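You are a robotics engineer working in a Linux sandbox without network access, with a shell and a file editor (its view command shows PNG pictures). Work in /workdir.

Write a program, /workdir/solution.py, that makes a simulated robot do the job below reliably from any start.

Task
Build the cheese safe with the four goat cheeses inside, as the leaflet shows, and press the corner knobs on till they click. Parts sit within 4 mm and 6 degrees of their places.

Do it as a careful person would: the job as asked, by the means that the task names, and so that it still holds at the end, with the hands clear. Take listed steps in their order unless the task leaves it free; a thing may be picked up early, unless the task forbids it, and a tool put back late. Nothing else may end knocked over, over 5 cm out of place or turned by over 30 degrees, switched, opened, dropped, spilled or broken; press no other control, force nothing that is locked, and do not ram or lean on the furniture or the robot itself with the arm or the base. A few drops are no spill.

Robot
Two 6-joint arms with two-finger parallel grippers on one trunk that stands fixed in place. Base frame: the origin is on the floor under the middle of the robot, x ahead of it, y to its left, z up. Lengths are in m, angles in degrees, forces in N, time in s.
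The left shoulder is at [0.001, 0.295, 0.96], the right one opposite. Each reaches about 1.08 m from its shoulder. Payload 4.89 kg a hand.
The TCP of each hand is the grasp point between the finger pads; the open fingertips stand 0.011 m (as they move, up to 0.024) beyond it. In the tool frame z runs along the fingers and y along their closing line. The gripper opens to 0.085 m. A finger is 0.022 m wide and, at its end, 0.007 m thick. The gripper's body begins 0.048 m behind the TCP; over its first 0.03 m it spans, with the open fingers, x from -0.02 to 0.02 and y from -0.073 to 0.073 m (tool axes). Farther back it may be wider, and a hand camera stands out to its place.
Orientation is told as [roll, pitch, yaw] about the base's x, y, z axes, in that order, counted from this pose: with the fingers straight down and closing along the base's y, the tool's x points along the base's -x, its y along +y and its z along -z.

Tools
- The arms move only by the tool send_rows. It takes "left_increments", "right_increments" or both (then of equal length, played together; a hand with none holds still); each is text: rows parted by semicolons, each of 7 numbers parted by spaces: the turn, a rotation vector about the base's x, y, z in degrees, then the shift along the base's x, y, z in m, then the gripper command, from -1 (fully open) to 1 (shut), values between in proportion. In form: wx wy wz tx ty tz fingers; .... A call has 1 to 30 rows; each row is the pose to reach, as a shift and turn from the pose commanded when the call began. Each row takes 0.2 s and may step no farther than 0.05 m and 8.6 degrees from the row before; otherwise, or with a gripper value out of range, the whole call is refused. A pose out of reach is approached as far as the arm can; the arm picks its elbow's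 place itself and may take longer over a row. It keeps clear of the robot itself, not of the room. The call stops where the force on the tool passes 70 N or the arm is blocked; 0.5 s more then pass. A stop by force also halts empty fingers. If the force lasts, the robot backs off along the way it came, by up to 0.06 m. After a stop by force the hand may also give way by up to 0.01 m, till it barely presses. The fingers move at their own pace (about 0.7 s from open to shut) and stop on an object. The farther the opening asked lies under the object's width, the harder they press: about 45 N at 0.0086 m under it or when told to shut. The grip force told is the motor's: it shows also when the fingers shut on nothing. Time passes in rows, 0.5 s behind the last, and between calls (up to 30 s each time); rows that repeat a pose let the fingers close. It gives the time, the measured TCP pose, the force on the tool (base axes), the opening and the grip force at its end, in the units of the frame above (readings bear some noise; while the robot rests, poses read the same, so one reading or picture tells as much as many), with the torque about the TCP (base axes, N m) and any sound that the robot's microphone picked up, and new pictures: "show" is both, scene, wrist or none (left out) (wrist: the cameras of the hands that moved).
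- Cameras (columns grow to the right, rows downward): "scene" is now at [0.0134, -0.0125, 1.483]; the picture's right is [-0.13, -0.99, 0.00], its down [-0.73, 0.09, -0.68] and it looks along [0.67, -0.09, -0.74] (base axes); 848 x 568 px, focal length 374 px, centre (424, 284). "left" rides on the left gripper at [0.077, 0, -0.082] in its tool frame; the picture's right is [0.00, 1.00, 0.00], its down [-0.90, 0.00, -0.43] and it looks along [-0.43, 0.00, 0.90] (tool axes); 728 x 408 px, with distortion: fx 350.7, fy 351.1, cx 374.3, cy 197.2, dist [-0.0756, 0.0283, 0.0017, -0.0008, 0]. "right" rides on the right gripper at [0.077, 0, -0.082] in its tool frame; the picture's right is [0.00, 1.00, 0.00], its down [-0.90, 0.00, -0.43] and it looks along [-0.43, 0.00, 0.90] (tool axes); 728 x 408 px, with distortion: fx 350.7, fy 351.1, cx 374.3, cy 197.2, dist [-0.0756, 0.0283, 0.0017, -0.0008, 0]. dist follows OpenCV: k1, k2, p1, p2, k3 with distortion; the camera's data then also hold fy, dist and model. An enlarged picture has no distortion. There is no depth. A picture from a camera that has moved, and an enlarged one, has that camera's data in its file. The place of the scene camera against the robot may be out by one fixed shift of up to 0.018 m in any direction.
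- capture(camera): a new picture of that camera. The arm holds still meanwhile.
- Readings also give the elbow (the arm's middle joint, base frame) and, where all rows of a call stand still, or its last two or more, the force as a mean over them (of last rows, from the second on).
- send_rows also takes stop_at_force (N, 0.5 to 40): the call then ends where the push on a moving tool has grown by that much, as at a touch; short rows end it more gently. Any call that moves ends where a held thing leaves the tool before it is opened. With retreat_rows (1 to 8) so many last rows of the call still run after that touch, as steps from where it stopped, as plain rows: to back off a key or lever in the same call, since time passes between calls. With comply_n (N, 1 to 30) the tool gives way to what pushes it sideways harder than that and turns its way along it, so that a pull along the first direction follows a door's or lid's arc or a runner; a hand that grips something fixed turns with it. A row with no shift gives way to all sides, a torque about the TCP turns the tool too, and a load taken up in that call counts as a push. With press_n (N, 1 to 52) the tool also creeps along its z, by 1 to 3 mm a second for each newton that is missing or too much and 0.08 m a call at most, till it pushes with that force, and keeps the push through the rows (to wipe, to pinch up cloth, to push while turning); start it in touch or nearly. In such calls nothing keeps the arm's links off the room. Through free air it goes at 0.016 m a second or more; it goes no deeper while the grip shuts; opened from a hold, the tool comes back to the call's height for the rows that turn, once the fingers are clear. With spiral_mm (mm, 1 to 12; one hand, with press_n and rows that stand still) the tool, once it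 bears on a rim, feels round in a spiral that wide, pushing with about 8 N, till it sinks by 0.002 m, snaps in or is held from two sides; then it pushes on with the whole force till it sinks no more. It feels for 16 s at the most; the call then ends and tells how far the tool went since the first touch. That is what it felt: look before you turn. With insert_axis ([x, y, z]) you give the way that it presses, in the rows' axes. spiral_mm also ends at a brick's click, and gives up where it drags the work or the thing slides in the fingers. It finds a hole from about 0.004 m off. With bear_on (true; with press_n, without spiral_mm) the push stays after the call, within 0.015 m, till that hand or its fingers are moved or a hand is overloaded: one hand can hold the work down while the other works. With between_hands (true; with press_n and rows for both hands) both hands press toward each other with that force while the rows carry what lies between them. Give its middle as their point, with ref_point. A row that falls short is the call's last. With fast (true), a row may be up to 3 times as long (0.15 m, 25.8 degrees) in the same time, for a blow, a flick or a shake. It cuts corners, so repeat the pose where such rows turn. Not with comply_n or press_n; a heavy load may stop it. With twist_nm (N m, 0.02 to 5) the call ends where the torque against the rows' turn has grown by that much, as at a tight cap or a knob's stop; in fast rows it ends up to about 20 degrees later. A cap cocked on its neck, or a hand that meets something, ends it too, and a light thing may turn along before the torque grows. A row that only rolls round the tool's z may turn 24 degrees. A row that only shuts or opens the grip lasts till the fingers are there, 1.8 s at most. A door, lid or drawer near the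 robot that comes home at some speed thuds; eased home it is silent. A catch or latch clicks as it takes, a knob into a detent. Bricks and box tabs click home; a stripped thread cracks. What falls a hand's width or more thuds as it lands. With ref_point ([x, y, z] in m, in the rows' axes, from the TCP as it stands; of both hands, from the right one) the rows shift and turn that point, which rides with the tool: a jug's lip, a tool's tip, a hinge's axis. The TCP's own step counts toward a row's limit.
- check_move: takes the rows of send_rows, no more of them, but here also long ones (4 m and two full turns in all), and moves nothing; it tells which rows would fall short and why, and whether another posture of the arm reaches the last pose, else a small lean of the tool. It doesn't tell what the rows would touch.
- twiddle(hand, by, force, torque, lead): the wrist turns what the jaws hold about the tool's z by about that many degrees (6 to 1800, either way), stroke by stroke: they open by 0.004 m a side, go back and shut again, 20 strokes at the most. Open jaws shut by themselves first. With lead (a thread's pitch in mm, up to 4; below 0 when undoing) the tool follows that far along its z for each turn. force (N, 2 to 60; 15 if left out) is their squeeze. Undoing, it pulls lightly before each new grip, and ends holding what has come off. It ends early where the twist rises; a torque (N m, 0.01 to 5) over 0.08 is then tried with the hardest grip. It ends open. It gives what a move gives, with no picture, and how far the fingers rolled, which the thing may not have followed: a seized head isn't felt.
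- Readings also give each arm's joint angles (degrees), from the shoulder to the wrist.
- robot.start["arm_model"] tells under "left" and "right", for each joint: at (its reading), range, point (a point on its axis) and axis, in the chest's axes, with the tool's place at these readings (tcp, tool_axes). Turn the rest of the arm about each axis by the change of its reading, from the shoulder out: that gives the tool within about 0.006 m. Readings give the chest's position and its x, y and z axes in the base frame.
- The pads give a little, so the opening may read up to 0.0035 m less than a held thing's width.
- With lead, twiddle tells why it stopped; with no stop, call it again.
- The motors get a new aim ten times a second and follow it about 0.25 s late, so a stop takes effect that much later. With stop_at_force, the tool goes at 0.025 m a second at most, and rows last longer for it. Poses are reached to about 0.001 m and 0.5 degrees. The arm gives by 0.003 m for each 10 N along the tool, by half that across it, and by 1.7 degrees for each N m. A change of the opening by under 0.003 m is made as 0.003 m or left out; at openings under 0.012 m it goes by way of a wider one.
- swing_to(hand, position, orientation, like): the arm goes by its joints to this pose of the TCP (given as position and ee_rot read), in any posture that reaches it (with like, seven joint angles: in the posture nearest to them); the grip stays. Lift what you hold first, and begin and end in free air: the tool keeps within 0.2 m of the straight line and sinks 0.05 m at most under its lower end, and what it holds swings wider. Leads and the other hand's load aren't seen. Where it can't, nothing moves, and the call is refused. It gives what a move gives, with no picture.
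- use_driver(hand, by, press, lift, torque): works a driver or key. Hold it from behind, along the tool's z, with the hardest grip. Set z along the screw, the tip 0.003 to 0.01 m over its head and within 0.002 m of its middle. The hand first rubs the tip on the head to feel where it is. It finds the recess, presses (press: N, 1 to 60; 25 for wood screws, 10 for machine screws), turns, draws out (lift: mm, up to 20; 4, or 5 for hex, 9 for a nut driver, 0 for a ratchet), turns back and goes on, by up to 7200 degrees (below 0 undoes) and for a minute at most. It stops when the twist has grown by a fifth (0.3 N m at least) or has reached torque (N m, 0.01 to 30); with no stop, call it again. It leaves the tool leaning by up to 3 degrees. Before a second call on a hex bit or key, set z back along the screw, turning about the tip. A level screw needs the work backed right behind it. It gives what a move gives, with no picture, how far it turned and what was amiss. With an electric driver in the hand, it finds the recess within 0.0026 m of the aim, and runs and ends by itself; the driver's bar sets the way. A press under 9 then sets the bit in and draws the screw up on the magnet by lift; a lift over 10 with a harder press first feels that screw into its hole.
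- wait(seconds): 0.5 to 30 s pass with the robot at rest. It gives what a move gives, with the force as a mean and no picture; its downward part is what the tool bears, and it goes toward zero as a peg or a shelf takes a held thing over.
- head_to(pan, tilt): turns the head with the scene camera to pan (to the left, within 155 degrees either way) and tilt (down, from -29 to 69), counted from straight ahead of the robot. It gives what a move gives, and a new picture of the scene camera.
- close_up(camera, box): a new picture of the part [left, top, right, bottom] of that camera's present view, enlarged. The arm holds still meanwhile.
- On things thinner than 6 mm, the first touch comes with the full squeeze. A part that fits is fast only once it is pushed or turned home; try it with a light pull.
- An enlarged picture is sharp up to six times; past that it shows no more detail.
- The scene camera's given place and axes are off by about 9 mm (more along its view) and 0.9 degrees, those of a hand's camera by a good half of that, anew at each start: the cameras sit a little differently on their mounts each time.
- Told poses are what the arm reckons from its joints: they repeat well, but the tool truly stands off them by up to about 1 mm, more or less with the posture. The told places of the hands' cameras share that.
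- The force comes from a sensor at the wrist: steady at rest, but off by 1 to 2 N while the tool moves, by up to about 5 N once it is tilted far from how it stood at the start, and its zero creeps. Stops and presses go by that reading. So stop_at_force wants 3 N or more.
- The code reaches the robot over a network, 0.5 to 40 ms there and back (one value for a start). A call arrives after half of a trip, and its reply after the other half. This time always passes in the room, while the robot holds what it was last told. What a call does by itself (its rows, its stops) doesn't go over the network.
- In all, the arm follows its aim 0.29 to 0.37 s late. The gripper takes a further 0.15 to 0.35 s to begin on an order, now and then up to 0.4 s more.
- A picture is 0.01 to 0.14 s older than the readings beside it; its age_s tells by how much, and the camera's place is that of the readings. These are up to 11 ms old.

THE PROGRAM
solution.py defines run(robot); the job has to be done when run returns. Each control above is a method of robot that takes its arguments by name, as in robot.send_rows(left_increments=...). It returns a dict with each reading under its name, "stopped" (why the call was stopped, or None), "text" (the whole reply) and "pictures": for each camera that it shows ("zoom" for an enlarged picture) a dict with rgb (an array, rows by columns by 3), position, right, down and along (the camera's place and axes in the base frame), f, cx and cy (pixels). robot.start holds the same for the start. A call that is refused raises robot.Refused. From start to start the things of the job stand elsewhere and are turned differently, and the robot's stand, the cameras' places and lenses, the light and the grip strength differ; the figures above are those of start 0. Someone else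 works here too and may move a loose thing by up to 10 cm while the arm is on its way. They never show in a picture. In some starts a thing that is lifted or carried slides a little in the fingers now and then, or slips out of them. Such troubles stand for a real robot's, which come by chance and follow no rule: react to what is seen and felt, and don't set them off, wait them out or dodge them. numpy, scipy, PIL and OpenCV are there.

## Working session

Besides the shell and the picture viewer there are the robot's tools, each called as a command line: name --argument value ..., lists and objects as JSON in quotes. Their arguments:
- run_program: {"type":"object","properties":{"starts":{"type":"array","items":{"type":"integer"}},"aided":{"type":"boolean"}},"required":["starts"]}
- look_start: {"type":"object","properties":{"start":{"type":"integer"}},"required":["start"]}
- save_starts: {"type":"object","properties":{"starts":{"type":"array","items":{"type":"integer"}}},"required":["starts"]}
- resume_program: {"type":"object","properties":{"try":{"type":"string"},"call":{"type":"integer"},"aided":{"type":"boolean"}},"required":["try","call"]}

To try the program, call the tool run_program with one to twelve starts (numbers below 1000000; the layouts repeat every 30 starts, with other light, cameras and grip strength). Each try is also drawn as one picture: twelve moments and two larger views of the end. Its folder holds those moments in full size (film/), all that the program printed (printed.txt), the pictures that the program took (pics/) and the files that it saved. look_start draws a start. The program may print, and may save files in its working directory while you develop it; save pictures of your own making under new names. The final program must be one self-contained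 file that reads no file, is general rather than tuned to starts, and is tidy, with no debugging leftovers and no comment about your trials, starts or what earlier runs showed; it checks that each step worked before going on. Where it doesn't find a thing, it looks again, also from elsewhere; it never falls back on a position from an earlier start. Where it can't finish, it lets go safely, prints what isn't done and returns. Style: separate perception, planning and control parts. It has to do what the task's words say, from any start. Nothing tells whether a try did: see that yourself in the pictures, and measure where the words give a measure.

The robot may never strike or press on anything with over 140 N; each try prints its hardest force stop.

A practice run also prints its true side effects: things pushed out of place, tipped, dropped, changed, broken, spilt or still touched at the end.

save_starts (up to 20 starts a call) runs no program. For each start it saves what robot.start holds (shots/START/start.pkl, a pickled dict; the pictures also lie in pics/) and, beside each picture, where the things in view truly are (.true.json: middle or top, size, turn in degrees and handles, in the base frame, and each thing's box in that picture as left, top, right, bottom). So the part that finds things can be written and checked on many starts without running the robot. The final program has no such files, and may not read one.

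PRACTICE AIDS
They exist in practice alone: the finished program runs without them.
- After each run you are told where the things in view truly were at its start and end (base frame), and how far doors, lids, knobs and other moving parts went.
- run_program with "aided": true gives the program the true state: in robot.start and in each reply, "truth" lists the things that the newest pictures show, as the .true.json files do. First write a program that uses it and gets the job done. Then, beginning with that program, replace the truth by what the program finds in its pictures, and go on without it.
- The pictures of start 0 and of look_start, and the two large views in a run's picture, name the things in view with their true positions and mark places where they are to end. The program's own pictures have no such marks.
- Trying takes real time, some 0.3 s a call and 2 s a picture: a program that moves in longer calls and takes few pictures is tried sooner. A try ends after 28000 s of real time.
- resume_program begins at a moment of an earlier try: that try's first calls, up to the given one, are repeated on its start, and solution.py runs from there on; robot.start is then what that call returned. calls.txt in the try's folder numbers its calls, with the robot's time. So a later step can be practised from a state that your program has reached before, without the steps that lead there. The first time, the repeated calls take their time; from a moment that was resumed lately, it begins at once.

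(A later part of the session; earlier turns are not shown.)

run_program --starts '[334,335,336,337,338,339,340,341,342,343,344,345]' --aided true

```text
start 334: the program ran to its end; ended at 435 s after 207 calls; force stops 0; side effects: none; picture: runs/013_start334/film.png
truly, at the start (base frame, m): cheese safe floor middle [0.831, -0.281, 0.757], turned -45.0 degrees; drying rack middle [0.693, 0.006, 0.776], turned -45.0 degrees; goat cheese middle [0.863, -0.461, 0.753], turned -45.0 degrees; goat cheese middle [0.919, -0.517, 0.753], turned -45.0 degrees; goat cheese middle [0.976, -0.574, 0.753], turned -45.0 degrees; goat cheese middle [1.033, -0.63, 0.753], turned -45.0 degrees; grooved post middle [0.909, -0.408, 0.82], turned -45.0 degrees; grooved post middle [0.948, -0.447, 0.82], turned -45.0 degrees; grooved post middle [0.951, -0.365, 0.82], turned -45.0 degrees; grooved post middle [0.99, -0.404, 0.82], turned -45.0 degrees; gauze panel middle [0.491, -0.029, 0.801], turned 45.0 degrees; gauze panel middle [0.531, -0.069, 0.801], turned 45.0 degrees; gauze panel middle [0.57, -0.108, 0.801], turned 45.0 degrees; front panel middle [0.614, -0.151, 0.801], turned 45.0 degrees; safe roof middle [1.107, -0.485, 0.762], turned -45.0 degrees; corner knob middle [0.616, -0.219, 0.753], turned -45.0 degrees
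truly, at the end (base frame, m): cheese safe floor middle [0.831, -0.281, 0.757], turned -45.0 degrees; drying rack middle [0.832, -0.281, 0.806], turned -45.0 degrees; goat cheese middle [0.831, -0.234, 0.794], turned -46.0 degrees; goat cheese middle [0.83, -0.328, 0.794], turned -26.0 degrees; goat cheese middle [0.877, -0.281, 0.794], turned -43.0 degrees; goat cheese middle [0.784, -0.281, 0.794], turned -43.0 degrees; grooved post middle [0.937, -0.28, 0.831], turned 135.0 degrees; grooved post middle [0.831, -0.174, 0.831], turned -135.0 degrees; grooved post middle [0.831, -0.387, 0.831], turned 45.0 degrees; grooved post middle [0.725, -0.281, 0.831], turned -45.0 degrees; gauze panel middle [0.883, -0.227, 0.831], turned -45.0 degrees; gauze panel middle [0.778, -0.228, 0.831], turned 45.0 degrees; gauze panel middle [0.884, -0.333, 0.831], turned 45.0 degrees; front panel middle [0.775, -0.337, 0.831], turned -45.0 degrees; safe roof middle [0.831, -0.281, 0.91], turned -45.0 degrees; corner knob middle [0.831, -0.387, 0.912], turned -45.0 degrees
mount (-1.7 3.8 4.7 mm; 0.6 -0.2 0.2) q 0.86 floor [ 0.8303 -0.2801  0.7418] err(0.2 1.2 -0.2; yaw 90.0 tilt 0)
found {'rack': 1, 'chees': 4, 'post': 4, 'gauze': 3, 'front': 1, 'roof': 1, 'knob': 4}
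Trying again: the cheese has slipped out of the fingers.
The cheese safe is built.
end: calls 207 t 435.4 cpu 79

start 335: the program ran to its end; ended at 943 s after 467 calls; force stops 0; side effects: none; picture: runs/013_start335/film.png
truly, at the start (base frame, m): cheese safe floor middle [0.812, -0.265, 0.757], turned -44.0 degrees; drying rack middle [0.671, 0.02, 0.776], turned -44.0 degrees; goat cheese middle [0.847, -0.445, 0.753], turned -44.0 degrees; goat cheese middle [0.904, -0.501, 0.753], turned -44.0 degrees; goat cheese middle [0.961, -0.556, 0.753], turned -44.0 degrees; goat cheese middle [1.019, -0.612, 0.753], turned -44.0 degrees; grooved post middle [0.892, -0.391, 0.82], turned -44.0 degrees; grooved post middle [0.931, -0.43, 0.82], turned -44.0 degrees; grooved post middle [0.934, -0.348, 0.82], turned -44.0 degrees; grooved post middle [0.973, -0.387, 0.82], turned -44.0 degrees; gauze panel middle [0.47, -0.018, 0.801], turned 46.0 degrees; gauze panel middle [0.51, -0.057, 0.801], turned 46.0 degrees; gauze panel middle [0.55, -0.096, 0.801], turned 46.0 degrees; front panel middle [0.594, -0.138, 0.801], turned 46.0 degrees; safe roof middle [1.091, -0.466, 0.762], turned -44.0 degrees; corner knob middle [0.597, -0.206, 0.753], turned -44.0 degrees
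truly, at the end (base frame, m): cheese safe floor middle [0.814, -0.267, 0.757], turned -43.0 degrees; drying rack middle [0.814, -0.267, 0.806], turned -43.0 degrees; goat cheese middle [0.812, -0.221, 0.794], turned -27.0 degrees; goat cheese middle [0.814, -0.314, 0.794], turned -27.0 degrees; goat cheese middle [0.86, -0.266, 0.794], turned -43.0 degrees; goat cheese middle [0.766, -0.268, 0.794], turned -42.0 degrees; grooved post middle [0.918, -0.262, 0.832], turned 137.0 degrees; grooved post middle [0.815, -0.371, 0.832], turned 47.0 degrees; grooved post middle [0.802, -0.151, 0.85], turned -134.0 degrees; grooved post middle [0.698, -0.261, 0.85], turned -43.0 degrees; gauze panel middle [0.746, -0.202, 0.805], turned 47.0 degrees; gauze panel middle [0.867, -0.316, 0.831], turned 47.0 degrees; gauze panel middle [0.862, -0.209, 0.831], turned -44.0 degrees; front panel middle [0.755, -0.322, 0.831], turned -43.0 degrees; safe roof middle [0.812, -0.264, 0.92], turned -44.0 degrees; corner knob middle [0.706, -0.268, 0.93], turned -43.0 degrees
mount (6.2 5.0 -1.7 mm; -0.5 -0.1 0.5) q 0.87 floor [ 0.8132 -0.2643  0.7413] err(1.4 -0.3 -0.7; yaw 89.7 tilt 0)
found {'rack': 1, 'chees': 4, 'post': 4, 'gauze': 3, 'front': 1, 'roof': 1, 'knob': 4}
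Trying again: the gauze panel doesn't go in.
Trying again: the knob has slipped out of the fingers.
Trying again: the knob doesn't go in.
Trying again: a knob isn't to be found.
Trying again: a knob isn't to be found.
Trying again: a knob isn't to be found.
Trying again: a knob isn't to be found.
Trying again: a knob isn't to be found.
Trying again: a knob isn't to be found.
Stopped because a knob isn't to be found. Not in place: 3 x knob.
end: calls 467 t 943.1 cpu 150

start 336: the program ran to its end; ended at 443 s after 198 calls; force stops 0; side effects: none; picture: runs/013_start336/film.png
truly, at the start (base frame, m): cheese safe floor middle [0.814, -0.262, 0.757], turned -46.0 degrees; drying rack middle [0.678, 0.026, 0.776], turned -46.0 degrees; goat cheese middle [0.844, -0.442, 0.753], turned -46.0 degrees; goat cheese middle [0.9, -0.499, 0.753], turned -46.0 degrees; goat cheese middle [0.956, -0.556, 0.753], turned -46.0 degrees; goat cheese middle [1.012, -0.614, 0.753], turned -46.0 degrees; grooved post middle [0.89, -0.39, 0.82], turned -46.0 degrees; grooved post middle [0.928, -0.429, 0.82], turned -46.0 degrees; grooved post middle [0.933, -0.348, 0.82], turned -46.0 degrees; grooved post middle [0.971, -0.387, 0.82], turned -46.0 degrees; gauze panel middle [0.477, -0.006, 0.801], turned 44.0 degrees; gauze panel middle [0.516, -0.046, 0.801], turned 44.0 degrees; gauze panel middle [0.555, -0.086, 0.801], turned 44.0 degrees; front panel middle [0.598, -0.13, 0.801], turned 44.0 degrees; safe roof middle [1.087, -0.469, 0.762], turned -46.0 degrees; corner knob middle [0.6, -0.198, 0.753], turned -46.0 degrees
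truly, at the end (base frame, m): cheese safe floor middle [0.814, -0.262, 0.757], turned -46.0 degrees; drying rack middle [0.813, -0.261, 0.806], turned -46.0 degrees; goat cheese middle [0.813, -0.309, 0.794], turned -29.0 degrees; goat cheese middle [0.814, -0.215, 0.794], turned -46.0 degrees; goat cheese middle [0.86, -0.263, 0.794], turned -44.0 degrees; goat cheese middle [0.767, -0.261, 0.794], turned -46.0 degrees; grooved post middle [0.92, -0.263, 0.831], turned 134.0 degrees; grooved post middle [0.815, -0.156, 0.831], turned -136.0 degrees; grooved post middle [0.812, -0.368, 0.831], turned 45.0 degrees; grooved post middle [0.707, -0.26, 0.831], turned -45.0 degrees; gauze panel middle [0.761, -0.208, 0.831], turned 44.0 degrees; gauze panel middle [0.867, -0.315, 0.831], turned 44.0 degrees; gauze panel middle [0.867, -0.209, 0.831], turned -46.0 degrees; front panel middle [0.757, -0.318, 0.831], turned -45.0 degrees; safe roof middle [0.813, -0.262, 0.91], turned -45.0 degrees; corner knob middle [0.812, -0.368, 0.912], turned -47.0 degrees
mount (2.5 3.8 1.7 mm; 0.6 0.4 0.1) q 0.85 floor [ 0.8127 -0.2605  0.7425] err(0.1 1.9 0.5; yaw 90.5 tilt 0)
found {'rack': 1, 'chees': 4, 'post': 4, 'gauze': 3, 'front': 1, 'roof': 1, 'knob': 4}
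The cheese safe is built.
end: calls 198 t 443.3 cpu 75

start 337: the program ran to its end; ended at 450 s after 206 calls; force stops 0; side effects: none; picture: runs/013_start337/film.png
truly, at the start (base frame, m): cheese safe floor middle [0.805, -0.269, 0.757], turned -44.0 degrees; drying rack middle [0.664, 0.016, 0.776], turned -44.0 degrees; goat cheese middle [0.839, -0.449, 0.753], turned -44.0 degrees; goat cheese middle [0.897, -0.504, 0.753], turned -44.0 degrees; goat cheese middle [0.954, -0.56, 0.753], turned -44.0 degrees; goat cheese middle [1.011, -0.616, 0.753], turned -44.0 degrees; grooved post middle [0.885, -0.395, 0.82], turned -44.0 degrees; grooved post middle [0.924, -0.433, 0.82], turned -44.0 degrees; grooved post middle [0.927, -0.352, 0.82], turned -44.0 degrees; grooved post middle [0.966, -0.39, 0.82], turned -44.0 degrees; gauze panel middle [0.463, -0.021, 0.801], turned 46.0 degrees; gauze panel middle [0.503, -0.06, 0.801], turned 46.0 degrees; gauze panel middle [0.543, -0.099, 0.801], turned 46.0 degrees; front panel middle [0.587, -0.142, 0.801], turned 46.0 degrees; safe roof middle [1.084, -0.47, 0.762], turned -44.0 degrees; corner knob middle [0.59, -0.21, 0.753], turned -44.0 degrees
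truly, at the end (base frame, m): cheese safe floor middle [0.805, -0.269, 0.757], turned -44.0 degrees; drying rack middle [0.806, -0.269, 0.806], turned -44.0 degrees; goat cheese middle [0.805, -0.222, 0.794], turned -28.0 degrees; goat cheese middle [0.806, -0.315, 0.794], turned -28.0 degrees; goat cheese middle [0.852, -0.269, 0.794], turned -43.0 degrees; goat cheese middle [0.758, -0.269, 0.794], turned -44.0 degrees; grooved post middle [0.912, -0.267, 0.831], turned 136.0 degrees; grooved post middle [0.804, -0.162, 0.831], turned -134.0 degrees; grooved post middle [0.807, -0.375, 0.831], turned 46.0 degrees; grooved post middle [0.699, -0.27, 0.831], turned -44.0 degrees; gauze panel middle [0.858, -0.215, 0.831], turned -44.0 degrees; gauze panel middle [0.859, -0.321, 0.831], turned 46.0 degrees; gauze panel middle [0.752, -0.216, 0.831], turned 46.0 degrees; front panel middle [0.75, -0.326, 0.831], turned -44.0 degrees; safe roof middle [0.805, -0.269, 0.91], turned -44.0 degrees; corner knob middle [0.699, -0.27, 0.912], turned -44.0 degrees
mount (-1.2 -4.2 -2.9 mm; 0.0 0.0 0.0) q 0.88 floor [ 0.8059 -0.2684  0.743 ] err(1.0 -0.2 1.0; yaw 89.7 tilt 0)
found {'rack': 1, 'chees': 4, 'post': 4, 'gauze': 3, 'front': 1, 'roof': 1, 'knob': 4}
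The cheese safe is built.
end: calls 206 t 450.3 cpu 77

start 338: the program ran to its end; ended at 462 s after 222 calls; force stops 0; side effects: none; picture: runs/013_start338/film.png
truly, at the start (base frame, m): cheese safe floor middle [0.817, -0.27, 0.757], turned -46.0 degrees; drying rack middle [0.684, 0.018, 0.776], turned -46.0 degrees; goat cheese middle [0.846, -0.451, 0.753], turned -46.0 degrees; goat cheese middle [0.901, -0.508, 0.753], turned -46.0 degrees; goat cheese middle [0.957, -0.566, 0.753], turned -46.0 degrees; goat cheese middle [1.013, -0.623, 0.753], turned -46.0 degrees; grooved post middle [0.893, -0.399, 0.82], turned -46.0 degrees; grooved post middle [0.931, -0.438, 0.82], turned -46.0 degrees; grooved post middle [0.936, -0.357, 0.82], turned -46.0 degrees; grooved post middle [0.974, -0.396, 0.82], turned -46.0 degrees; gauze panel middle [0.482, -0.013, 0.801], turned 44.0 degrees; gauze panel middle [0.521, -0.053, 0.801], turned 44.0 degrees; gauze panel middle [0.56, -0.093, 0.801], turned 44.0 degrees; front panel middle [0.602, -0.137, 0.801], turned 44.0 degrees; safe roof middle [1.089, -0.48, 0.762], turned -46.0 degrees; corner knob middle [0.604, -0.205, 0.753], turned -46.0 degrees
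truly, at the end (base frame, m): cheese safe floor middle [0.817, -0.27, 0.757], turned -46.0 degrees; drying rack middle [0.816, -0.27, 0.806], turned -46.0 degrees; goat cheese middle [0.818, -0.224, 0.794], turned -28.0 degrees; goat cheese middle [0.816, -0.317, 0.794], turned -30.0 degrees; goat cheese middle [0.864, -0.271, 0.794], turned -45.0 degrees; goat cheese middle [0.77, -0.269, 0.794], turned -46.0 degrees; grooved post middle [0.923, -0.272, 0.832], turned 134.0 degrees; grooved post middle [0.819, -0.164, 0.831], turned -136.0 degrees; grooved post middle [0.815, -0.376, 0.831], turned 44.0 degrees; grooved post middle [0.711, -0.268, 0.832], turned -46.0 degrees; gauze panel middle [0.869, -0.324, 0.831], turned 44.0 degrees; gauze panel middle [0.765, -0.216, 0.831], turned 44.0 degrees; gauze panel middle [0.871, -0.218, 0.831], turned -46.0 degrees; front panel middle [0.76, -0.326, 0.831], turned -46.0 degrees; safe roof middle [0.817, -0.271, 0.91], turned -46.0 degrees; corner knob middle [0.711, -0.268, 0.912], turned -44.0 degrees
mount (-3.0 3.2 -2.7 mm; -0.7 -0.1 0.0) q 0.85 floor [ 0.8166 -0.2702  0.7421] err(-0.4 0.1 0.1; yaw 90.1 tilt 0)
found {'rack': 1, 'chees': 4, 'post': 4, 'gauze': 3, 'front': 1, 'roof': 1, 'knob': 4}
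The cheese safe is built.
end: calls 222 t 462.4 cpu 80

start 339: the program ran to its end; ended at 423 s after 199 calls; force stops 0; side effects: none; picture: runs/013_start339/film.png
truly, at the start (base frame, m): cheese safe floor middle [0.823, -0.269, 0.757], turned -46.0 degrees; drying rack middle [0.688, 0.019, 0.776], turned -46.0 degrees; goat cheese middle [0.853, -0.45, 0.753], turned -46.0 degrees; goat cheese middle [0.909, -0.507, 0.753], turned -46.0 degrees; goat cheese middle [0.965, -0.564, 0.753], turned -46.0 degrees; goat cheese middle [1.021, -0.621, 0.753], turned -46.0 degrees; grooved post middle [0.899, -0.397, 0.82], turned -46.0 degrees; grooved post middle [0.938, -0.437, 0.82], turned -46.0 degrees; grooved post middle [0.942, -0.355, 0.82], turned -46.0 degrees; grooved post middle [0.981, -0.395, 0.82], turned -46.0 degrees; gauze panel middle [0.486, -0.014, 0.801], turned 44.0 degrees; gauze panel middle [0.526, -0.054, 0.801], turned 44.0 degrees; gauze panel middle [0.565, -0.094, 0.801], turned 44.0 degrees; front panel middle [0.607, -0.137, 0.801], turned 44.0 degrees; safe roof middle [1.097, -0.477, 0.762], turned -46.0 degrees; corner knob middle [0.609, -0.205, 0.753], turned -46.0 degrees
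truly, at the end (base frame, m): cheese safe floor middle [0.823, -0.269, 0.757], turned -46.0 degrees; drying rack middle [0.823, -0.269, 0.806], turned -46.0 degrees; goat cheese middle [0.823, -0.223, 0.794], turned -47.0 degrees; goat cheese middle [0.823, -0.316, 0.794], turned -29.0 degrees; goat cheese middle [0.869, -0.27, 0.794], turned -45.0 degrees; goat cheese middle [0.775, -0.269, 0.794], turned -45.0 degrees; grooved post middle [0.929, -0.27, 0.832], turned 134.0 degrees; grooved post middle [0.717, -0.268, 0.832], turned -45.0 degrees; grooved post middle [0.824, -0.163, 0.831], turned -136.0 degrees; grooved post middle [0.822, -0.375, 0.831], turned 45.0 degrees; gauze panel middle [0.877, -0.216, 0.831], turned -46.0 degrees; gauze panel middle [0.876, -0.323, 0.831], turned 44.0 degrees; gauze panel middle [0.771, -0.215, 0.831], turned 44.0 degrees; front panel middle [0.766, -0.325, 0.831], turned -46.0 degrees; safe roof middle [0.823, -0.269, 0.91], turned -46.0 degrees; corner knob middle [0.717, -0.268, 0.912], turned -46.0 degrees
mount (2.4 -0.3 1.6 mm; -0.0 0.2 0.2) q 0.88 floor [ 0.8231 -0.2697  0.7405] err(-0.4 -0.6 -1.5; yaw 90.4 tilt 0)
found {'rack': 1, 'chees': 4, 'post': 4, 'gauze': 3, 'front': 1, 'roof': 1, 'knob': 4}
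The cheese safe is built.
end: calls 199 t 423.4 cpu 69

start 340: the program ran to its end; ended at 437 s after 198 calls; force stops 0; side effects: none; picture: runs/013_start340/film.png
truly, at the start (base frame, m): cheese safe floor middle [0.825, -0.266, 0.757], turned -45.0 degrees; drying rack middle [0.687, 0.02, 0.776], turned -45.0 degrees; goat cheese middle [0.857, -0.446, 0.753], turned -45.0 degrees; goat cheese middle [0.913, -0.503, 0.753], turned -45.0 degrees; goat cheese middle [0.97, -0.559, 0.753], turned -45.0 degrees; goat cheese middle [1.027, -0.616, 0.753], turned -45.0 degrees; grooved post middle [0.903, -0.393, 0.82], turned -45.0 degrees; grooved post middle [0.942, -0.432, 0.82], turned -45.0 degrees; grooved post middle [0.945, -0.351, 0.82], turned -45.0 degrees; grooved post middle [0.984, -0.39, 0.82], turned -45.0 degrees; gauze panel middle [0.485, -0.015, 0.801], turned 45.0 degrees; gauze panel middle [0.525, -0.054, 0.801], turned 45.0 degrees; gauze panel middle [0.564, -0.094, 0.801], turned 45.0 degrees; front panel middle [0.608, -0.137, 0.801], turned 45.0 degrees; safe roof middle [1.101, -0.471, 0.762], turned -45.0 degrees; corner knob middle [0.611, -0.205, 0.753], turned -45.0 degrees
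truly, at the end (base frame, m): cheese safe floor middle [0.825, -0.266, 0.757], turned -45.0 degrees; drying rack middle [0.825, -0.266, 0.806], turned -45.0 degrees; goat cheese middle [0.825, -0.313, 0.794], turned -48.0 degrees; goat cheese middle [0.825, -0.219, 0.794], turned -45.0 degrees; goat cheese middle [0.871, -0.266, 0.794], turned -43.0 degrees; goat cheese middle [0.778, -0.267, 0.794], turned -43.0 degrees; grooved post middle [0.931, -0.266, 0.832], turned 135.0 degrees; grooved post middle [0.719, -0.266, 0.832], turned -44.0 degrees; grooved post middle [0.825, -0.372, 0.831], turned 45.0 degrees; grooved post middle [0.825, -0.16, 0.831], turned -135.0 degrees; gauze panel middle [0.877, -0.319, 0.831], turned 45.0 degrees; gauze panel middle [0.878, -0.213, 0.831], turned -45.0 degrees; gauze panel middle [0.772, -0.213, 0.831], turned 45.0 degrees; front panel middle [0.768, -0.323, 0.831], turned -45.0 degrees; safe roof middle [0.825, -0.266, 0.91], turned -45.0 degrees; corner knob middle [0.718, -0.266, 0.912], turned -47.0 degrees
mount (0.2 2.1 5.0 mm; 0.6 -0.4 -0.1) q 0.87 floor [ 0.8248 -0.2649  0.7428] err(0.6 0.9 0.8; yaw 90.1 tilt 0)
found {'rack': 1, 'chees': 4, 'post': 4, 'gauze': 3, 'front': 1, 'roof': 1, 'knob': 4}
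The cheese safe is built.
end: calls 198 t 436.9 cpu 70

start 341: the program ran to its end; ended at 409 s after 192 calls; force stops 0; side effects: none; picture: runs/013_start341/film.png
truly, at the start (base frame, m): cheese safe floor middle [0.803, -0.259, 0.757], turned -44.0 degrees; drying rack middle [0.66, 0.025, 0.776], turned -44.0 degrees; goat cheese middle [0.838, -0.439, 0.753], turned -44.0 degrees; goat cheese middle [0.896, -0.494, 0.753], turned -44.0 degrees; goat cheese middle [0.954, -0.55, 0.753], turned -44.0 degrees; goat cheese middle [1.011, -0.605, 0.753], turned -44.0 degrees; grooved post middle [0.883, -0.385, 0.82], turned -44.0 degrees; grooved post middle [0.923, -0.423, 0.82], turned -44.0 degrees; grooved post middle [0.925, -0.342, 0.82], turned -44.0 degrees; grooved post middle [0.965, -0.38, 0.82], turned -44.0 degrees; gauze panel middle [0.459, -0.014, 0.801], turned 46.0 degrees; gauze panel middle [0.499, -0.053, 0.801], turned 46.0 degrees; gauze panel middle [0.54, -0.092, 0.801], turned 46.0 degrees; front panel middle [0.584, -0.134, 0.801], turned 46.0 degrees; safe roof middle [1.083, -0.459, 0.762], turned -44.0 degrees; corner knob middle [0.588, -0.202, 0.753], turned -44.0 degrees
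truly, at the end (base frame, m): cheese safe floor middle [0.803, -0.259, 0.757], turned -44.0 degrees; drying rack middle [0.803, -0.259, 0.806], turned -44.0 degrees; goat cheese middle [0.803, -0.213, 0.794], turned -27.0 degrees; goat cheese middle [0.804, -0.306, 0.794], turned -27.0 degrees; goat cheese middle [0.85, -0.259, 0.794], turned -42.0 degrees; goat cheese middle [0.756, -0.26, 0.794], turned -44.0 degrees; grooved post middle [0.909, -0.257, 0.831], turned 136.0 degrees; grooved post middle [0.801, -0.153, 0.831], turned -134.0 degrees; grooved post middle [0.805, -0.365, 0.831], turned 46.0 degrees; grooved post middle [0.697, -0.261, 0.831], turned -44.0 degrees; gauze panel middle [0.857, -0.311, 0.831], turned 46.0 degrees; gauze panel middle [0.749, -0.207, 0.831], turned 46.0 degrees; gauze panel middle [0.855, -0.205, 0.831], turned 136.0 degrees; front panel middle [0.748, -0.317, 0.831], turned -44.0 degrees; safe roof middle [0.804, -0.259, 0.91], turned -44.0 degrees; corner knob middle [0.698, -0.261, 0.912], turned -44.0 degrees
mount (-0.8 1.4 9.9 mm; -0.1 -0.3 -0.2) q 0.86 floor [ 0.804  -0.2587  0.7427] err(0.9 -0.5 0.7; yaw 90.1 tilt 0)
found {'rack': 1, 'chees': 4, 'post': 4, 'gauze': 3, 'front': 1, 'roof': 1, 'knob': 4}
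The cheese safe is built.
end: calls 192 t 408.5 cpu 77

start 342: the program ran to its end; ended at 744 s after 313 calls; force stops 0; side effects: none; picture: runs/013_start342/film.png
truly, at the start (base frame, m): cheese safe floor middle [0.816, -0.263, 0.757], turned -45.0 degrees; drying rack middle [0.676, 0.023, 0.776], turned -45.0 degrees; goat cheese middle [0.849, -0.443, 0.753], turned -45.0 degrees; goat cheese middle [0.905, -0.499, 0.753], turned -45.0 degrees; goat cheese middle [0.962, -0.555, 0.753], turned -45.0 degrees; goat cheese middle [1.019, -0.612, 0.753], turned -45.0 degrees; grooved post middle [0.894, -0.39, 0.82], turned -45.0 degrees; grooved post middle [0.933, -0.428, 0.82], turned -45.0 degrees; grooved post middle [0.936, -0.347, 0.82], turned -45.0 degrees; grooved post middle [0.976, -0.386, 0.82], turned -45.0 degrees; gauze panel middle [0.475, -0.013, 0.801], turned 45.0 degrees; gauze panel middle [0.515, -0.052, 0.801], turned 45.0 degrees; gauze panel middle [0.555, -0.092, 0.801], turned 45.0 degrees; front panel middle [0.598, -0.134, 0.801], turned 45.0 degrees; safe roof middle [1.093, -0.466, 0.762], turned -45.0 degrees; corner knob middle [0.601, -0.202, 0.753], turned -45.0 degrees
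truly, at the end (base frame, m): cheese safe floor middle [0.816, -0.263, 0.757], turned -45.0 degrees; drying rack middle [0.816, -0.263, 0.806], turned -45.0 degrees; goat cheese middle [0.816, -0.309, 0.794], turned -46.0 degrees; goat cheese middle [0.816, -0.216, 0.794], turned -45.0 degrees; goat cheese middle [0.77, -0.262, 0.794], turned -55.0 degrees; goat cheese middle [0.861, -0.263, 0.794], turned -42.0 degrees; grooved post middle [0.922, -0.262, 0.831], turned 135.0 degrees; grooved post middle [0.815, -0.157, 0.831], turned -135.0 degrees; grooved post middle [0.816, -0.369, 0.831], turned 45.0 degrees; grooved post middle [0.71, -0.263, 0.831], turned -45.0 degrees; gauze panel middle [0.475, -0.013, 0.801], turned 45.0 degrees; gauze panel middle [0.515, -0.052, 0.801], turned 45.0 degrees; gauze panel middle [0.578, -0.126, 0.799], turned 45.0 degrees; front panel middle [0.601, -0.137, 0.8], turned 45.0 degrees; safe roof middle [1.093, -0.466, 0.762], turned -45.0 degrees; corner knob middle [0.601, -0.202, 0.753], turned -45.0 degrees
mount (-0.0 -3.2 10.6 mm; 0.4 -0.1 0.2) q 0.91 floor [ 0.8154 -0.2631  0.7419] err(-0.4 0.4 -0.1; yaw 90.3 tilt 0)
found {'rack': 1, 'chees': 4, 'post': 4, 'gauze': 3, 'front': 1, 'roof': 1, 'knob': 4}
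Trying again: the gauze panel has slipped out of the fingers.
Trying again: a gauze panel isn't to be found.
Trying again: a gauze panel isn't to be found.
Trying again: a gauze panel isn't to be found.
Trying again: a gauze panel isn't to be found.
Trying again: a gauze panel isn't to be found.
Trying again: a gauze panel isn't to be found.
Trying again: a gauze panel isn't to be found.
Stopped because a gauze panel isn't to be found. Not in place: 3 x gauze panel, 1 x front panel, 1 x roof, 4 x knob.
end: calls 313 t 744.4 cpu 295

start 343: the program ran to its end; ended at 502 s after 246 calls; force stops 0; side effects: none; picture: runs/013_start343/film.png
truly, at the start (base frame, m): cheese safe floor middle [0.816, -0.279, 0.757], turned -45.0 degrees; drying rack middle [0.678, 0.007, 0.776], turned -45.0 degrees; goat cheese middle [0.848, -0.459, 0.753], turned -45.0 degrees; goat cheese middle [0.904, -0.516, 0.753], turned -45.0 degrees; goat cheese middle [0.961, -0.573, 0.753], turned -45.0 degrees; goat cheese middle [1.017, -0.629, 0.753], turned -45.0 degrees; grooved post middle [0.893, -0.406, 0.82], turned -45.0 degrees; grooved post middle [0.932, -0.445, 0.82], turned -45.0 degrees; grooved post middle [0.936, -0.364, 0.82], turned -45.0 degrees; grooved post middle [0.975, -0.403, 0.82], turned -45.0 degrees; gauze panel middle [0.476, -0.027, 0.801], turned 45.0 degrees; gauze panel middle [0.516, -0.067, 0.801], turned 45.0 degrees; gauze panel middle [0.555, -0.107, 0.801], turned 45.0 degrees; front panel middle [0.599, -0.15, 0.801], turned 45.0 degrees; safe roof middle [1.091, -0.484, 0.762], turned -45.0 degrees; corner knob middle [0.601, -0.218, 0.753], turned -45.0 degrees
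truly, at the end (base frame, m): cheese safe floor middle [0.816, -0.279, 0.757], turned -45.0 degrees; drying rack middle [0.816, -0.279, 0.806], turned -45.0 degrees; goat cheese middle [0.816, -0.232, 0.794], turned -29.0 degrees; goat cheese middle [0.816, -0.326, 0.794], turned -28.0 degrees; goat cheese middle [0.862, -0.279, 0.794], turned -43.0 degrees; goat cheese middle [0.769, -0.279, 0.794], turned -44.0 degrees; grooved post middle [0.924, -0.279, 0.85], turned 135.0 degrees; grooved post middle [0.816, -0.173, 0.832], turned -135.0 degrees; grooved post middle [0.816, -0.385, 0.832], turned 45.0 degrees; grooved post middle [0.71, -0.279, 0.831], turned -45.0 degrees; gauze panel middle [0.869, -0.333, 0.831], turned 44.0 degrees; gauze panel middle [0.763, -0.226, 0.831], turned 45.0 degrees; gauze panel middle [0.87, -0.226, 0.831], turned 136.0 degrees; front panel middle [0.759, -0.336, 0.831], turned -45.0 degrees; safe roof middle [0.815, -0.278, 0.92], turned -45.0 degrees; corner knob middle [0.601, -0.218, 0.753], turned -45.0 degrees
mount (6.2 1.5 -4.6 mm; -0.0 0.7 0.1) q 0.83 floor [ 0.8134 -0.2797  0.7423] err(-2.3 1.3 0.3; yaw 90.0 tilt 0)
found {'rack': 1, 'chees': 4, 'post': 4, 'gauze': 3, 'front': 1, 'roof': 1, 'knob': 4}
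Trying again: the safe isn't where it was.
Trying again: the safe isn't where it was.
Trying again: the safe isn't where it was.
Trying again: the safe isn't where it was.
Stopped because the safe isn't to be found. Not in place: 3 x knob.
end: calls 246 t 501.9 cpu 84

start 344: the program ran to its end; ended at 434 s after 199 calls; force stops 0; side effects: none; picture: runs/013_start344/film.png
truly, at the start (base frame, m): cheese safe floor middle [0.816, -0.284, 0.757], turned -45.0 degrees; drying rack middle [0.679, 0.002, 0.776], turned -45.0 degrees; goat cheese middle [0.848, -0.465, 0.753], turned -45.0 degrees; goat cheese middle [0.904, -0.521, 0.753], turned -45.0 degrees; goat cheese middle [0.961, -0.578, 0.753], turned -45.0 degrees; goat cheese middle [1.017, -0.635, 0.753], turned -45.0 degrees; grooved post middle [0.894, -0.412, 0.82], turned -45.0 degrees; grooved post middle [0.933, -0.451, 0.82], turned -45.0 degrees; grooved post middle [0.936, -0.369, 0.82], turned -45.0 degrees; grooved post middle [0.975, -0.408, 0.82], turned -45.0 degrees; gauze panel middle [0.477, -0.032, 0.801], turned 45.0 degrees; gauze panel middle [0.517, -0.072, 0.801], turned 45.0 degrees; gauze panel middle [0.556, -0.111, 0.801], turned 45.0 degrees; front panel middle [0.599, -0.155, 0.801], turned 45.0 degrees; safe roof middle [1.092, -0.49, 0.762], turned -45.0 degrees; corner knob middle [0.602, -0.222, 0.753], turned -45.0 degrees
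truly, at the end (base frame, m): cheese safe floor middle [0.816, -0.284, 0.757], turned -45.0 degrees; drying rack middle [0.817, -0.284, 0.806], turned -45.0 degrees; goat cheese middle [0.817, -0.237, 0.794], turned -30.0 degrees; goat cheese middle [0.816, -0.332, 0.794], turned -30.0 degrees; goat cheese middle [0.863, -0.285, 0.794], turned -44.0 degrees; goat cheese middle [0.771, -0.284, 0.794], turned -45.0 degrees; grooved post middle [0.922, -0.285, 0.831], turned 135.0 degrees; grooved post middle [0.817, -0.178, 0.831], turned -135.0 degrees; grooved post middle [0.816, -0.39, 0.831], turned 45.0 degrees; grooved post middle [0.71, -0.284, 0.831], turned -45.0 degrees; gauze panel middle [0.87, -0.231, 0.831], turned -45.0 degrees; gauze panel middle [0.87, -0.337, 0.831], turned 45.0 degrees; gauze panel middle [0.764, -0.231, 0.831], turned 45.0 degrees; front panel middle [0.76, -0.341, 0.831], turned -45.0 degrees; safe roof middle [0.816, -0.285, 0.91], turned -45.0 degrees; corner knob middle [0.816, -0.39, 0.912], turned -45.0 degrees
mount (-2.1 -0.4 -0.5 mm; 0.8 -0.3 0.1) q 0.87 floor [ 0.8163 -0.2856  0.741 ] err(-0.9 -1.3 -1.0; yaw 89.8 tilt 0)
found {'rack': 1, 'chees': 4, 'post': 4, 'gauze': 3, 'front': 1, 'roof': 1, 'knob': 4}
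The cheese safe is built.
end: calls 199 t 433.8 cpu 75

start 345: the program ran to its end; ended at 429 s after 197 calls; force stops 0; side effects: none; picture: runs/013_start345/film.png
truly, at the start (base frame, m): cheese safe floor middle [0.816, -0.26, 0.757], turned -45.0 degrees; drying rack middle [0.68, 0.027, 0.776], turned -45.0 degrees; goat cheese middle [0.847, -0.441, 0.753], turned -45.0 degrees; goat cheese middle [0.903, -0.498, 0.753], turned -45.0 degrees; goat cheese middle [0.959, -0.555, 0.753], turned -45.0 degrees; goat cheese middle [1.016, -0.612, 0.753], turned -45.0 degrees; grooved post middle [0.893, -0.388, 0.82], turned -45.0 degrees; grooved post middle [0.932, -0.427, 0.82], turned -45.0 degrees; grooved post middle [0.936, -0.346, 0.82], turned -45.0 degrees; grooved post middle [0.975, -0.385, 0.82], turned -45.0 degrees; gauze panel middle [0.478, -0.007, 0.801], turned 45.0 degrees; gauze panel middle [0.518, -0.047, 0.801], turned 45.0 degrees; gauze panel middle [0.557, -0.086, 0.801], turned 45.0 degrees; front panel middle [0.6, -0.13, 0.801], turned 45.0 degrees; safe roof middle [1.091, -0.467, 0.762], turned -45.0 degrees; corner knob middle [0.602, -0.198, 0.753], turned -45.0 degrees
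truly, at the end (base frame, m): cheese safe floor middle [0.816, -0.26, 0.757], turned -45.0 degrees; drying rack middle [0.817, -0.261, 0.806], turned -45.0 degrees; goat cheese middle [0.816, -0.307, 0.794], turned -29.0 degrees; goat cheese middle [0.816, -0.214, 0.794], turned -45.0 degrees; goat cheese middle [0.863, -0.261, 0.794], turned -44.0 degrees; goat cheese middle [0.769, -0.26, 0.794], turned -45.0 degrees; grooved post middle [0.922, -0.261, 0.831], turned 134.0 degrees; grooved post middle [0.817, -0.154, 0.832], turned -135.0 degrees; grooved post middle [0.816, -0.367, 0.832], turned 45.0 degrees; grooved post middle [0.71, -0.26, 0.831], turned -45.0 degrees; gauze panel middle [0.869, -0.207, 0.831], turned -45.0 degrees; gauze panel middle [0.763, -0.207, 0.831], turned 45.0 degrees; gauze panel middle [0.869, -0.314, 0.831], turned 45.0 degrees; front panel middle [0.759, -0.317, 0.831], turned -45.0 degrees; safe roof middle [0.817, -0.261, 0.91], turned -45.0 degrees; corner knob middle [0.815, -0.367, 0.912], turned -40.0 degrees
mount (-2.2 -3.0 -7.8 mm; -0.0 -0.3 -0.4) q 0.87 floor [ 0.8155 -0.26    0.7415] err(-0.3 0.3 -0.5; yaw 89.7 tilt 0)
found {'rack': 1, 'chees': 4, 'post': 4, 'gauze': 3, 'front': 1, 'roof': 1, 'knob': 4}
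The cheese safe is built.
end: calls 197 t 429.2 cpu 75
```

```bash
cd /workdir; grep -n -E "==|mishap|heard|placed|gap|pressed" runs/013_start343/log.txt | cut -c1-200 | sed -n 18,110p
```

```text
192: placed cheese 0 q 1.00/216 (-0.5 -1.5 -0.2 mm; -0.1 -0.0 0.0) err(-0.2 -0.0 0.2; yaw -1.1 tilt 0)
193: placed cheese 1 q 1.00/126 (0.2 -0.3 -0.6 mm; -0.0 0.0 -0.0) err(-0.7 -0.2 0.2; yaw -17.1 tilt 0)
194: placed cheese 2 q 0.97/87 (-0.1 -0.5 -0.8 mm; -0.0 0.0 -0.0) err(0.1 0.1 -0.0; yaw -2.1 tilt 0)
195: placed cheese 3 q 1.00/93 (-0.3 -0.5 -0.4 mm; -0.0 -0.0 0.0) err(-0.1 -0.5 -0.1; yaw -16.1 tilt 0)
196:== call 65 t 126 cpu 29 built 5
215:  gap post (0, 0) 0.0005
218: placed post 1 q 0.92/393 (0.1 0.1 0.1 mm; 0.0 -0.0 -0.4) err(-1.7 1.2 1.2; yaw 0.0 tilt 0)
219:== call 74 t 147 cpu 33 built 6
238:  gap post (0, 0) -0.0001
241: placed post 0 q 0.98/342 (-0.2 0.1 -0.0 mm; 0.0 0.1 0.0) err(-1.0 -1.6 0.7; yaw 0.0 tilt 0)
242: placed post 1 q 0.00/0 (0.0 0.0 0.0 mm; 0.0 -0.0 -0.0) err(-1.6 0.9 0.8; yaw 0.0 tilt 0)
243:== call 83 t 166 cpu 38 built 7
262:  gap post (0, 0) 0.0006
265: placed post 0 q 0.00/0 (0.0 0.0 0.0 mm; 0.0 -0.0 -0.0) err(-1.4 -1.5 1.4; yaw -0.1 tilt 0)
266: placed post 1 q 0.00/0 (0.0 0.0 0.0 mm; -0.0 -0.0 -0.0) err(-1.9 1.3 1.2; yaw -0.1 tilt 0)
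267: placed post 3 q 0.93/444 (-0.2 0.0 -0.4 mm; -0.0 -0.0 -0.2) err(1.4 -1.0 0.8; yaw -0.1 tilt 0)
268:== call 92 t 188 cpu 43 built 8
289:  gap post (0, 0) 0.0001
292: placed post 0 q 0.00/0 (0.0 0.0 0.0 mm; 0.0 -0.0 0.0) err(-0.8 -1.8 1.3; yaw 0.0 tilt 0)
293: placed post 1 q 0.99/516 (-0.5 0.1 0.2 mm; 0.1 -0.0 -0.1) err(-1.7 0.7 1.4; yaw 0.0 tilt 0)
294: placed post 2 q 0.91/345 (-0.0 0.2 -0.1 mm; 0.0 -0.0 0.2) err(0.8 1.6 1.3; yaw 0.0 tilt 0)
295: placed post 3 q 0.97/831 (0.4 -1.3 -0.8 mm; -0.1 -0.0 -0.2) err(1.7 -0.9 1.2; yaw 0.0 tilt 0)
296:== call 101 t 210 cpu 47 built 9
317:  gap gauze panel (0, 0) 0.0008
320: placed gauze panel 2 q 0.80/1227 (0.1 -0.3 0.6 mm; -0.2 0.2 -0.1) err(0.8 -0.4 0.6; yaw -179.9 tilt 0)
321:== call 110 t 234 cpu 51 built 10
342:  gap gauze panel (0, 0) 0.0005
345: placed gauze panel 1 q 0.98/1031 (0.7 0.3 0.1 mm; 0.2 -0.1 0.1) err(0.2 0.7 0.4; yaw 0.1 tilt 0)
346: placed gauze panel 2 q 0.99/833 (0.4 -0.2 0.5 mm; 0.0 0.0 0.2) err(0.8 -0.2 0.6; yaw -179.9 tilt 0)
347:== call 119 t 257 cpu 54 built 11
363:  gap gauze panel (0, 0) 0.0009
366: placed gauze panel 0 q 0.78/1118 (0.1 -0.0 0.6 mm; -0.2 0.1 -0.3) err(-0.4 0.4 0.2; yaw 0.1 tilt 0)
367: placed gauze panel 1 q 0.97/615 (0.8 -0.3 -0.2 mm; -0.1 -0.0 0.3) err(0.5 0.4 0.1; yaw 0.1 tilt 0)
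368: placed gauze panel 2 q 0.98/1439 (0.5 -0.3 0.6 mm; -0.4 0.3 -0.1) err(0.6 -0.5 0.2; yaw -179.9 tilt 0)
369:== call 128 t 280 cpu 56 built 12
385:  gap front panel (0, 0) 0.0005
388: placed front panel 0 q 0.92/1181 (-0.3 -0.7 0.3 mm; -0.4 -0.2 0.1) err(-0.9 4.3 0.3; yaw 0.1 tilt 0)
389:== call 137 t 304 cpu 58 built 13
406:  gap roof (0, 0) 0.0009
409: placed roof 0 q 0.99/1305 (-0.0 0.0 0.2 mm; -0.1 0.0 -0.0) err(-0.5 -1.7 -0.3; yaw 0.1 tilt 0)
410:== call 147 t 326 cpu 61 built 14
428:   #154 343.7 send_rows n2 {'stop_at_force': 12} [0.8141, -0.1719, 0.9294] [0.2, -5.0, -60.1] F [0.3, 0.0, -0.9] M [0.0, 0.05, 0.0] w 0.0195 28.6 stopped in row 2 (right hand): the force on the to
429:  gap knob (0, 0) 0.0006
432: placed knob 3 q 1.00/84 (0.4 0.8 0.1 mm; 0.0 -0.0 -0.0) err(120.2 181.4 158.2; yaw 0.1 tilt 0)
433:== call 156 t 346 cpu 65 built 15
451:   #163 362.0 send_rows n2 {'stop_at_force': 12} [0.9191, -0.2753, 0.929] [0.0, -10.3, -59.7] F [1.2, 0.0, -0.4] M [-0.03, 0.01, -0.02] w 0.0195 29.1 stopped in row 2 (right hand): the force on th
452:  gap knob (0, 0) -0.001
455: placed knob 2 q 0.94/144 (0.4 -0.3 0.1 mm; 0.0 -0.0 0.0) err(270.1 181.1 159.3; yaw 0.2 tilt 0)
456: placed knob 3 q 0.00/0 (0.0 0.0 0.0 mm; 0.0 0.0 0.0) err(120.1 181.1 159.3; yaw 0.2 tilt 0)
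457:== call 165 t 364 cpu 68 built 16
475:   #172 378.2 send_rows n2 {'stop_at_force': 12} [0.7086, -0.2788, 0.9289] [0.1, -0.2, -44.9] F [0.7, -0.1, -1.0] M [0.06, -0.03, 0.01] w 0.0199 28.6 stopped in row 2 (right hand): the force on th
476:  gap knob (0, 0) 0.0005
479: placed knob 0 q 1.00/87 (-0.0 0.1 0.2 mm; 0.0 -0.0 0.0) err(120.0 32.1 158.2; yaw 0.2 tilt 0)
480: placed knob 2 q 0.00/60 (0.1 -0.1 0.0 mm; 0.0 0.0 0.0) err(270.0 182.1 158.2; yaw 0.2 tilt 0)
481: placed knob 3 q 1.00/105 (-0.3 0.3 0.0 mm; 0.0 -0.0 -0.0) err(120.0 182.1 158.2; yaw 0.2 tilt 0)
482:== call 174 t 380 cpu 70 built 16
511:   #187 401.9 send_rows n6  [0.9182, -0.2781, 0.9478] [-0.3, -4.7, -14.7] F [-1.4, 0.4, -4.0] M [0.09, 0.11, -0.01] w 0.0195 29.0  ['heard: pop']
517:  gap knob (0, 0) 0.0191
518:   #191 405.9 send_rows n1  [0.9187, -0.2784, 0.9489] [0.3, -5.1, -15.2] F [-0.7, -0.8, -2.3] M [0.09, -0.06, -0.06] w 0.0195 28.3  ['heard: pop']
520:   #193 408.4 send_rows n2 {'stop_at_force': 12} [0.9203, -0.2796, 0.9464] [-0.2, -4.7, -14.8] F [0.4, 0.3, 0.1] M [-0.01, 0.12, 0.02] w 0.0195 28.6 stopped in row 2 (right hand): the force on the
521:  gap knob (1.5, 0) 0.0193
523:   #195 410.9 send_rows n2 {'stop_at_force': 12} [0.9175, -0.2781, 0.9444] [0.0, -4.9, -14.8] F [0.0, -0.2, -2.3] M [0.05, -0.01, 0.01] w 0.0195 28.6 stopped in row 2 (right hand): the force on th
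524:  gap knob (-1.5, 0) 0.0173
526:   #197 413.4 send_rows n2 {'stop_at_force': 12} [0.9198, -0.2779, 0.9444] [-0.1, -5.0, -14.8] F [0.5, -0.2, 2.0] M [0.04, 0.13, -0.01] w 0.0195 28.5 stopped in row 2 (right hand): the force on th
527:  gap knob (0, 1.5) 0.0173
530:  gap knob (0, -1.5) 0.0173
533:  mishap the safe isn't where it was
536: placed knob 0 q 1.00/72 (-0.2 0.3 0.2 mm; 0.0 -0.0 -0.0) err(118.5 30.7 156.9; yaw 0.2 tilt 0)
537: placed knob 3 q 0.50/36 (0.4 0.9 0.2 mm; -0.0 -0.0 -0.0) err(118.5 180.7 156.9; yaw 0.2 tilt 0)
538:== call 203 t 420 cpu 73 built 16
576:  gap knob (0, 0) -0.0006
578:  mishap the safe isn't where it was
581: placed knob 0 q 1.00/75 (-0.2 0.4 0.2 mm; -0.0 -0.0 -0.0) err(118.3 30.8 157.2; yaw 0.2 tilt 0)
582: placed knob 3 q 0.55/33 (0.0 1.2 0.3 mm; -0.0 -0.0 -0.0) err(118.3 180.8 157.2; yaw 0.2 tilt 0)
583:== call 218 t 449 cpu 78 built 16
603:  gap knob (0, 0) -0.0005
605:  mishap the safe isn't where it was
610: placed knob 0 q 1.00/69 (-0.9 -0.3 0.2 mm; 0.0 -0.0 -0.0) err(117.3 31.0 157.9; yaw 0.2 tilt 0)
611: placed knob 3 q 1.00/93 (-2.2 3.7 1.1 mm; 0.0 -0.0 -0.0) err(117.3 181.0 157.9; yaw 0.2 tilt 0)
612:== call 231 t 479 cpu 82 built 15
629:  gap knob (0, 0) -0.0001
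631:  mishap the safe isn't where it was
```

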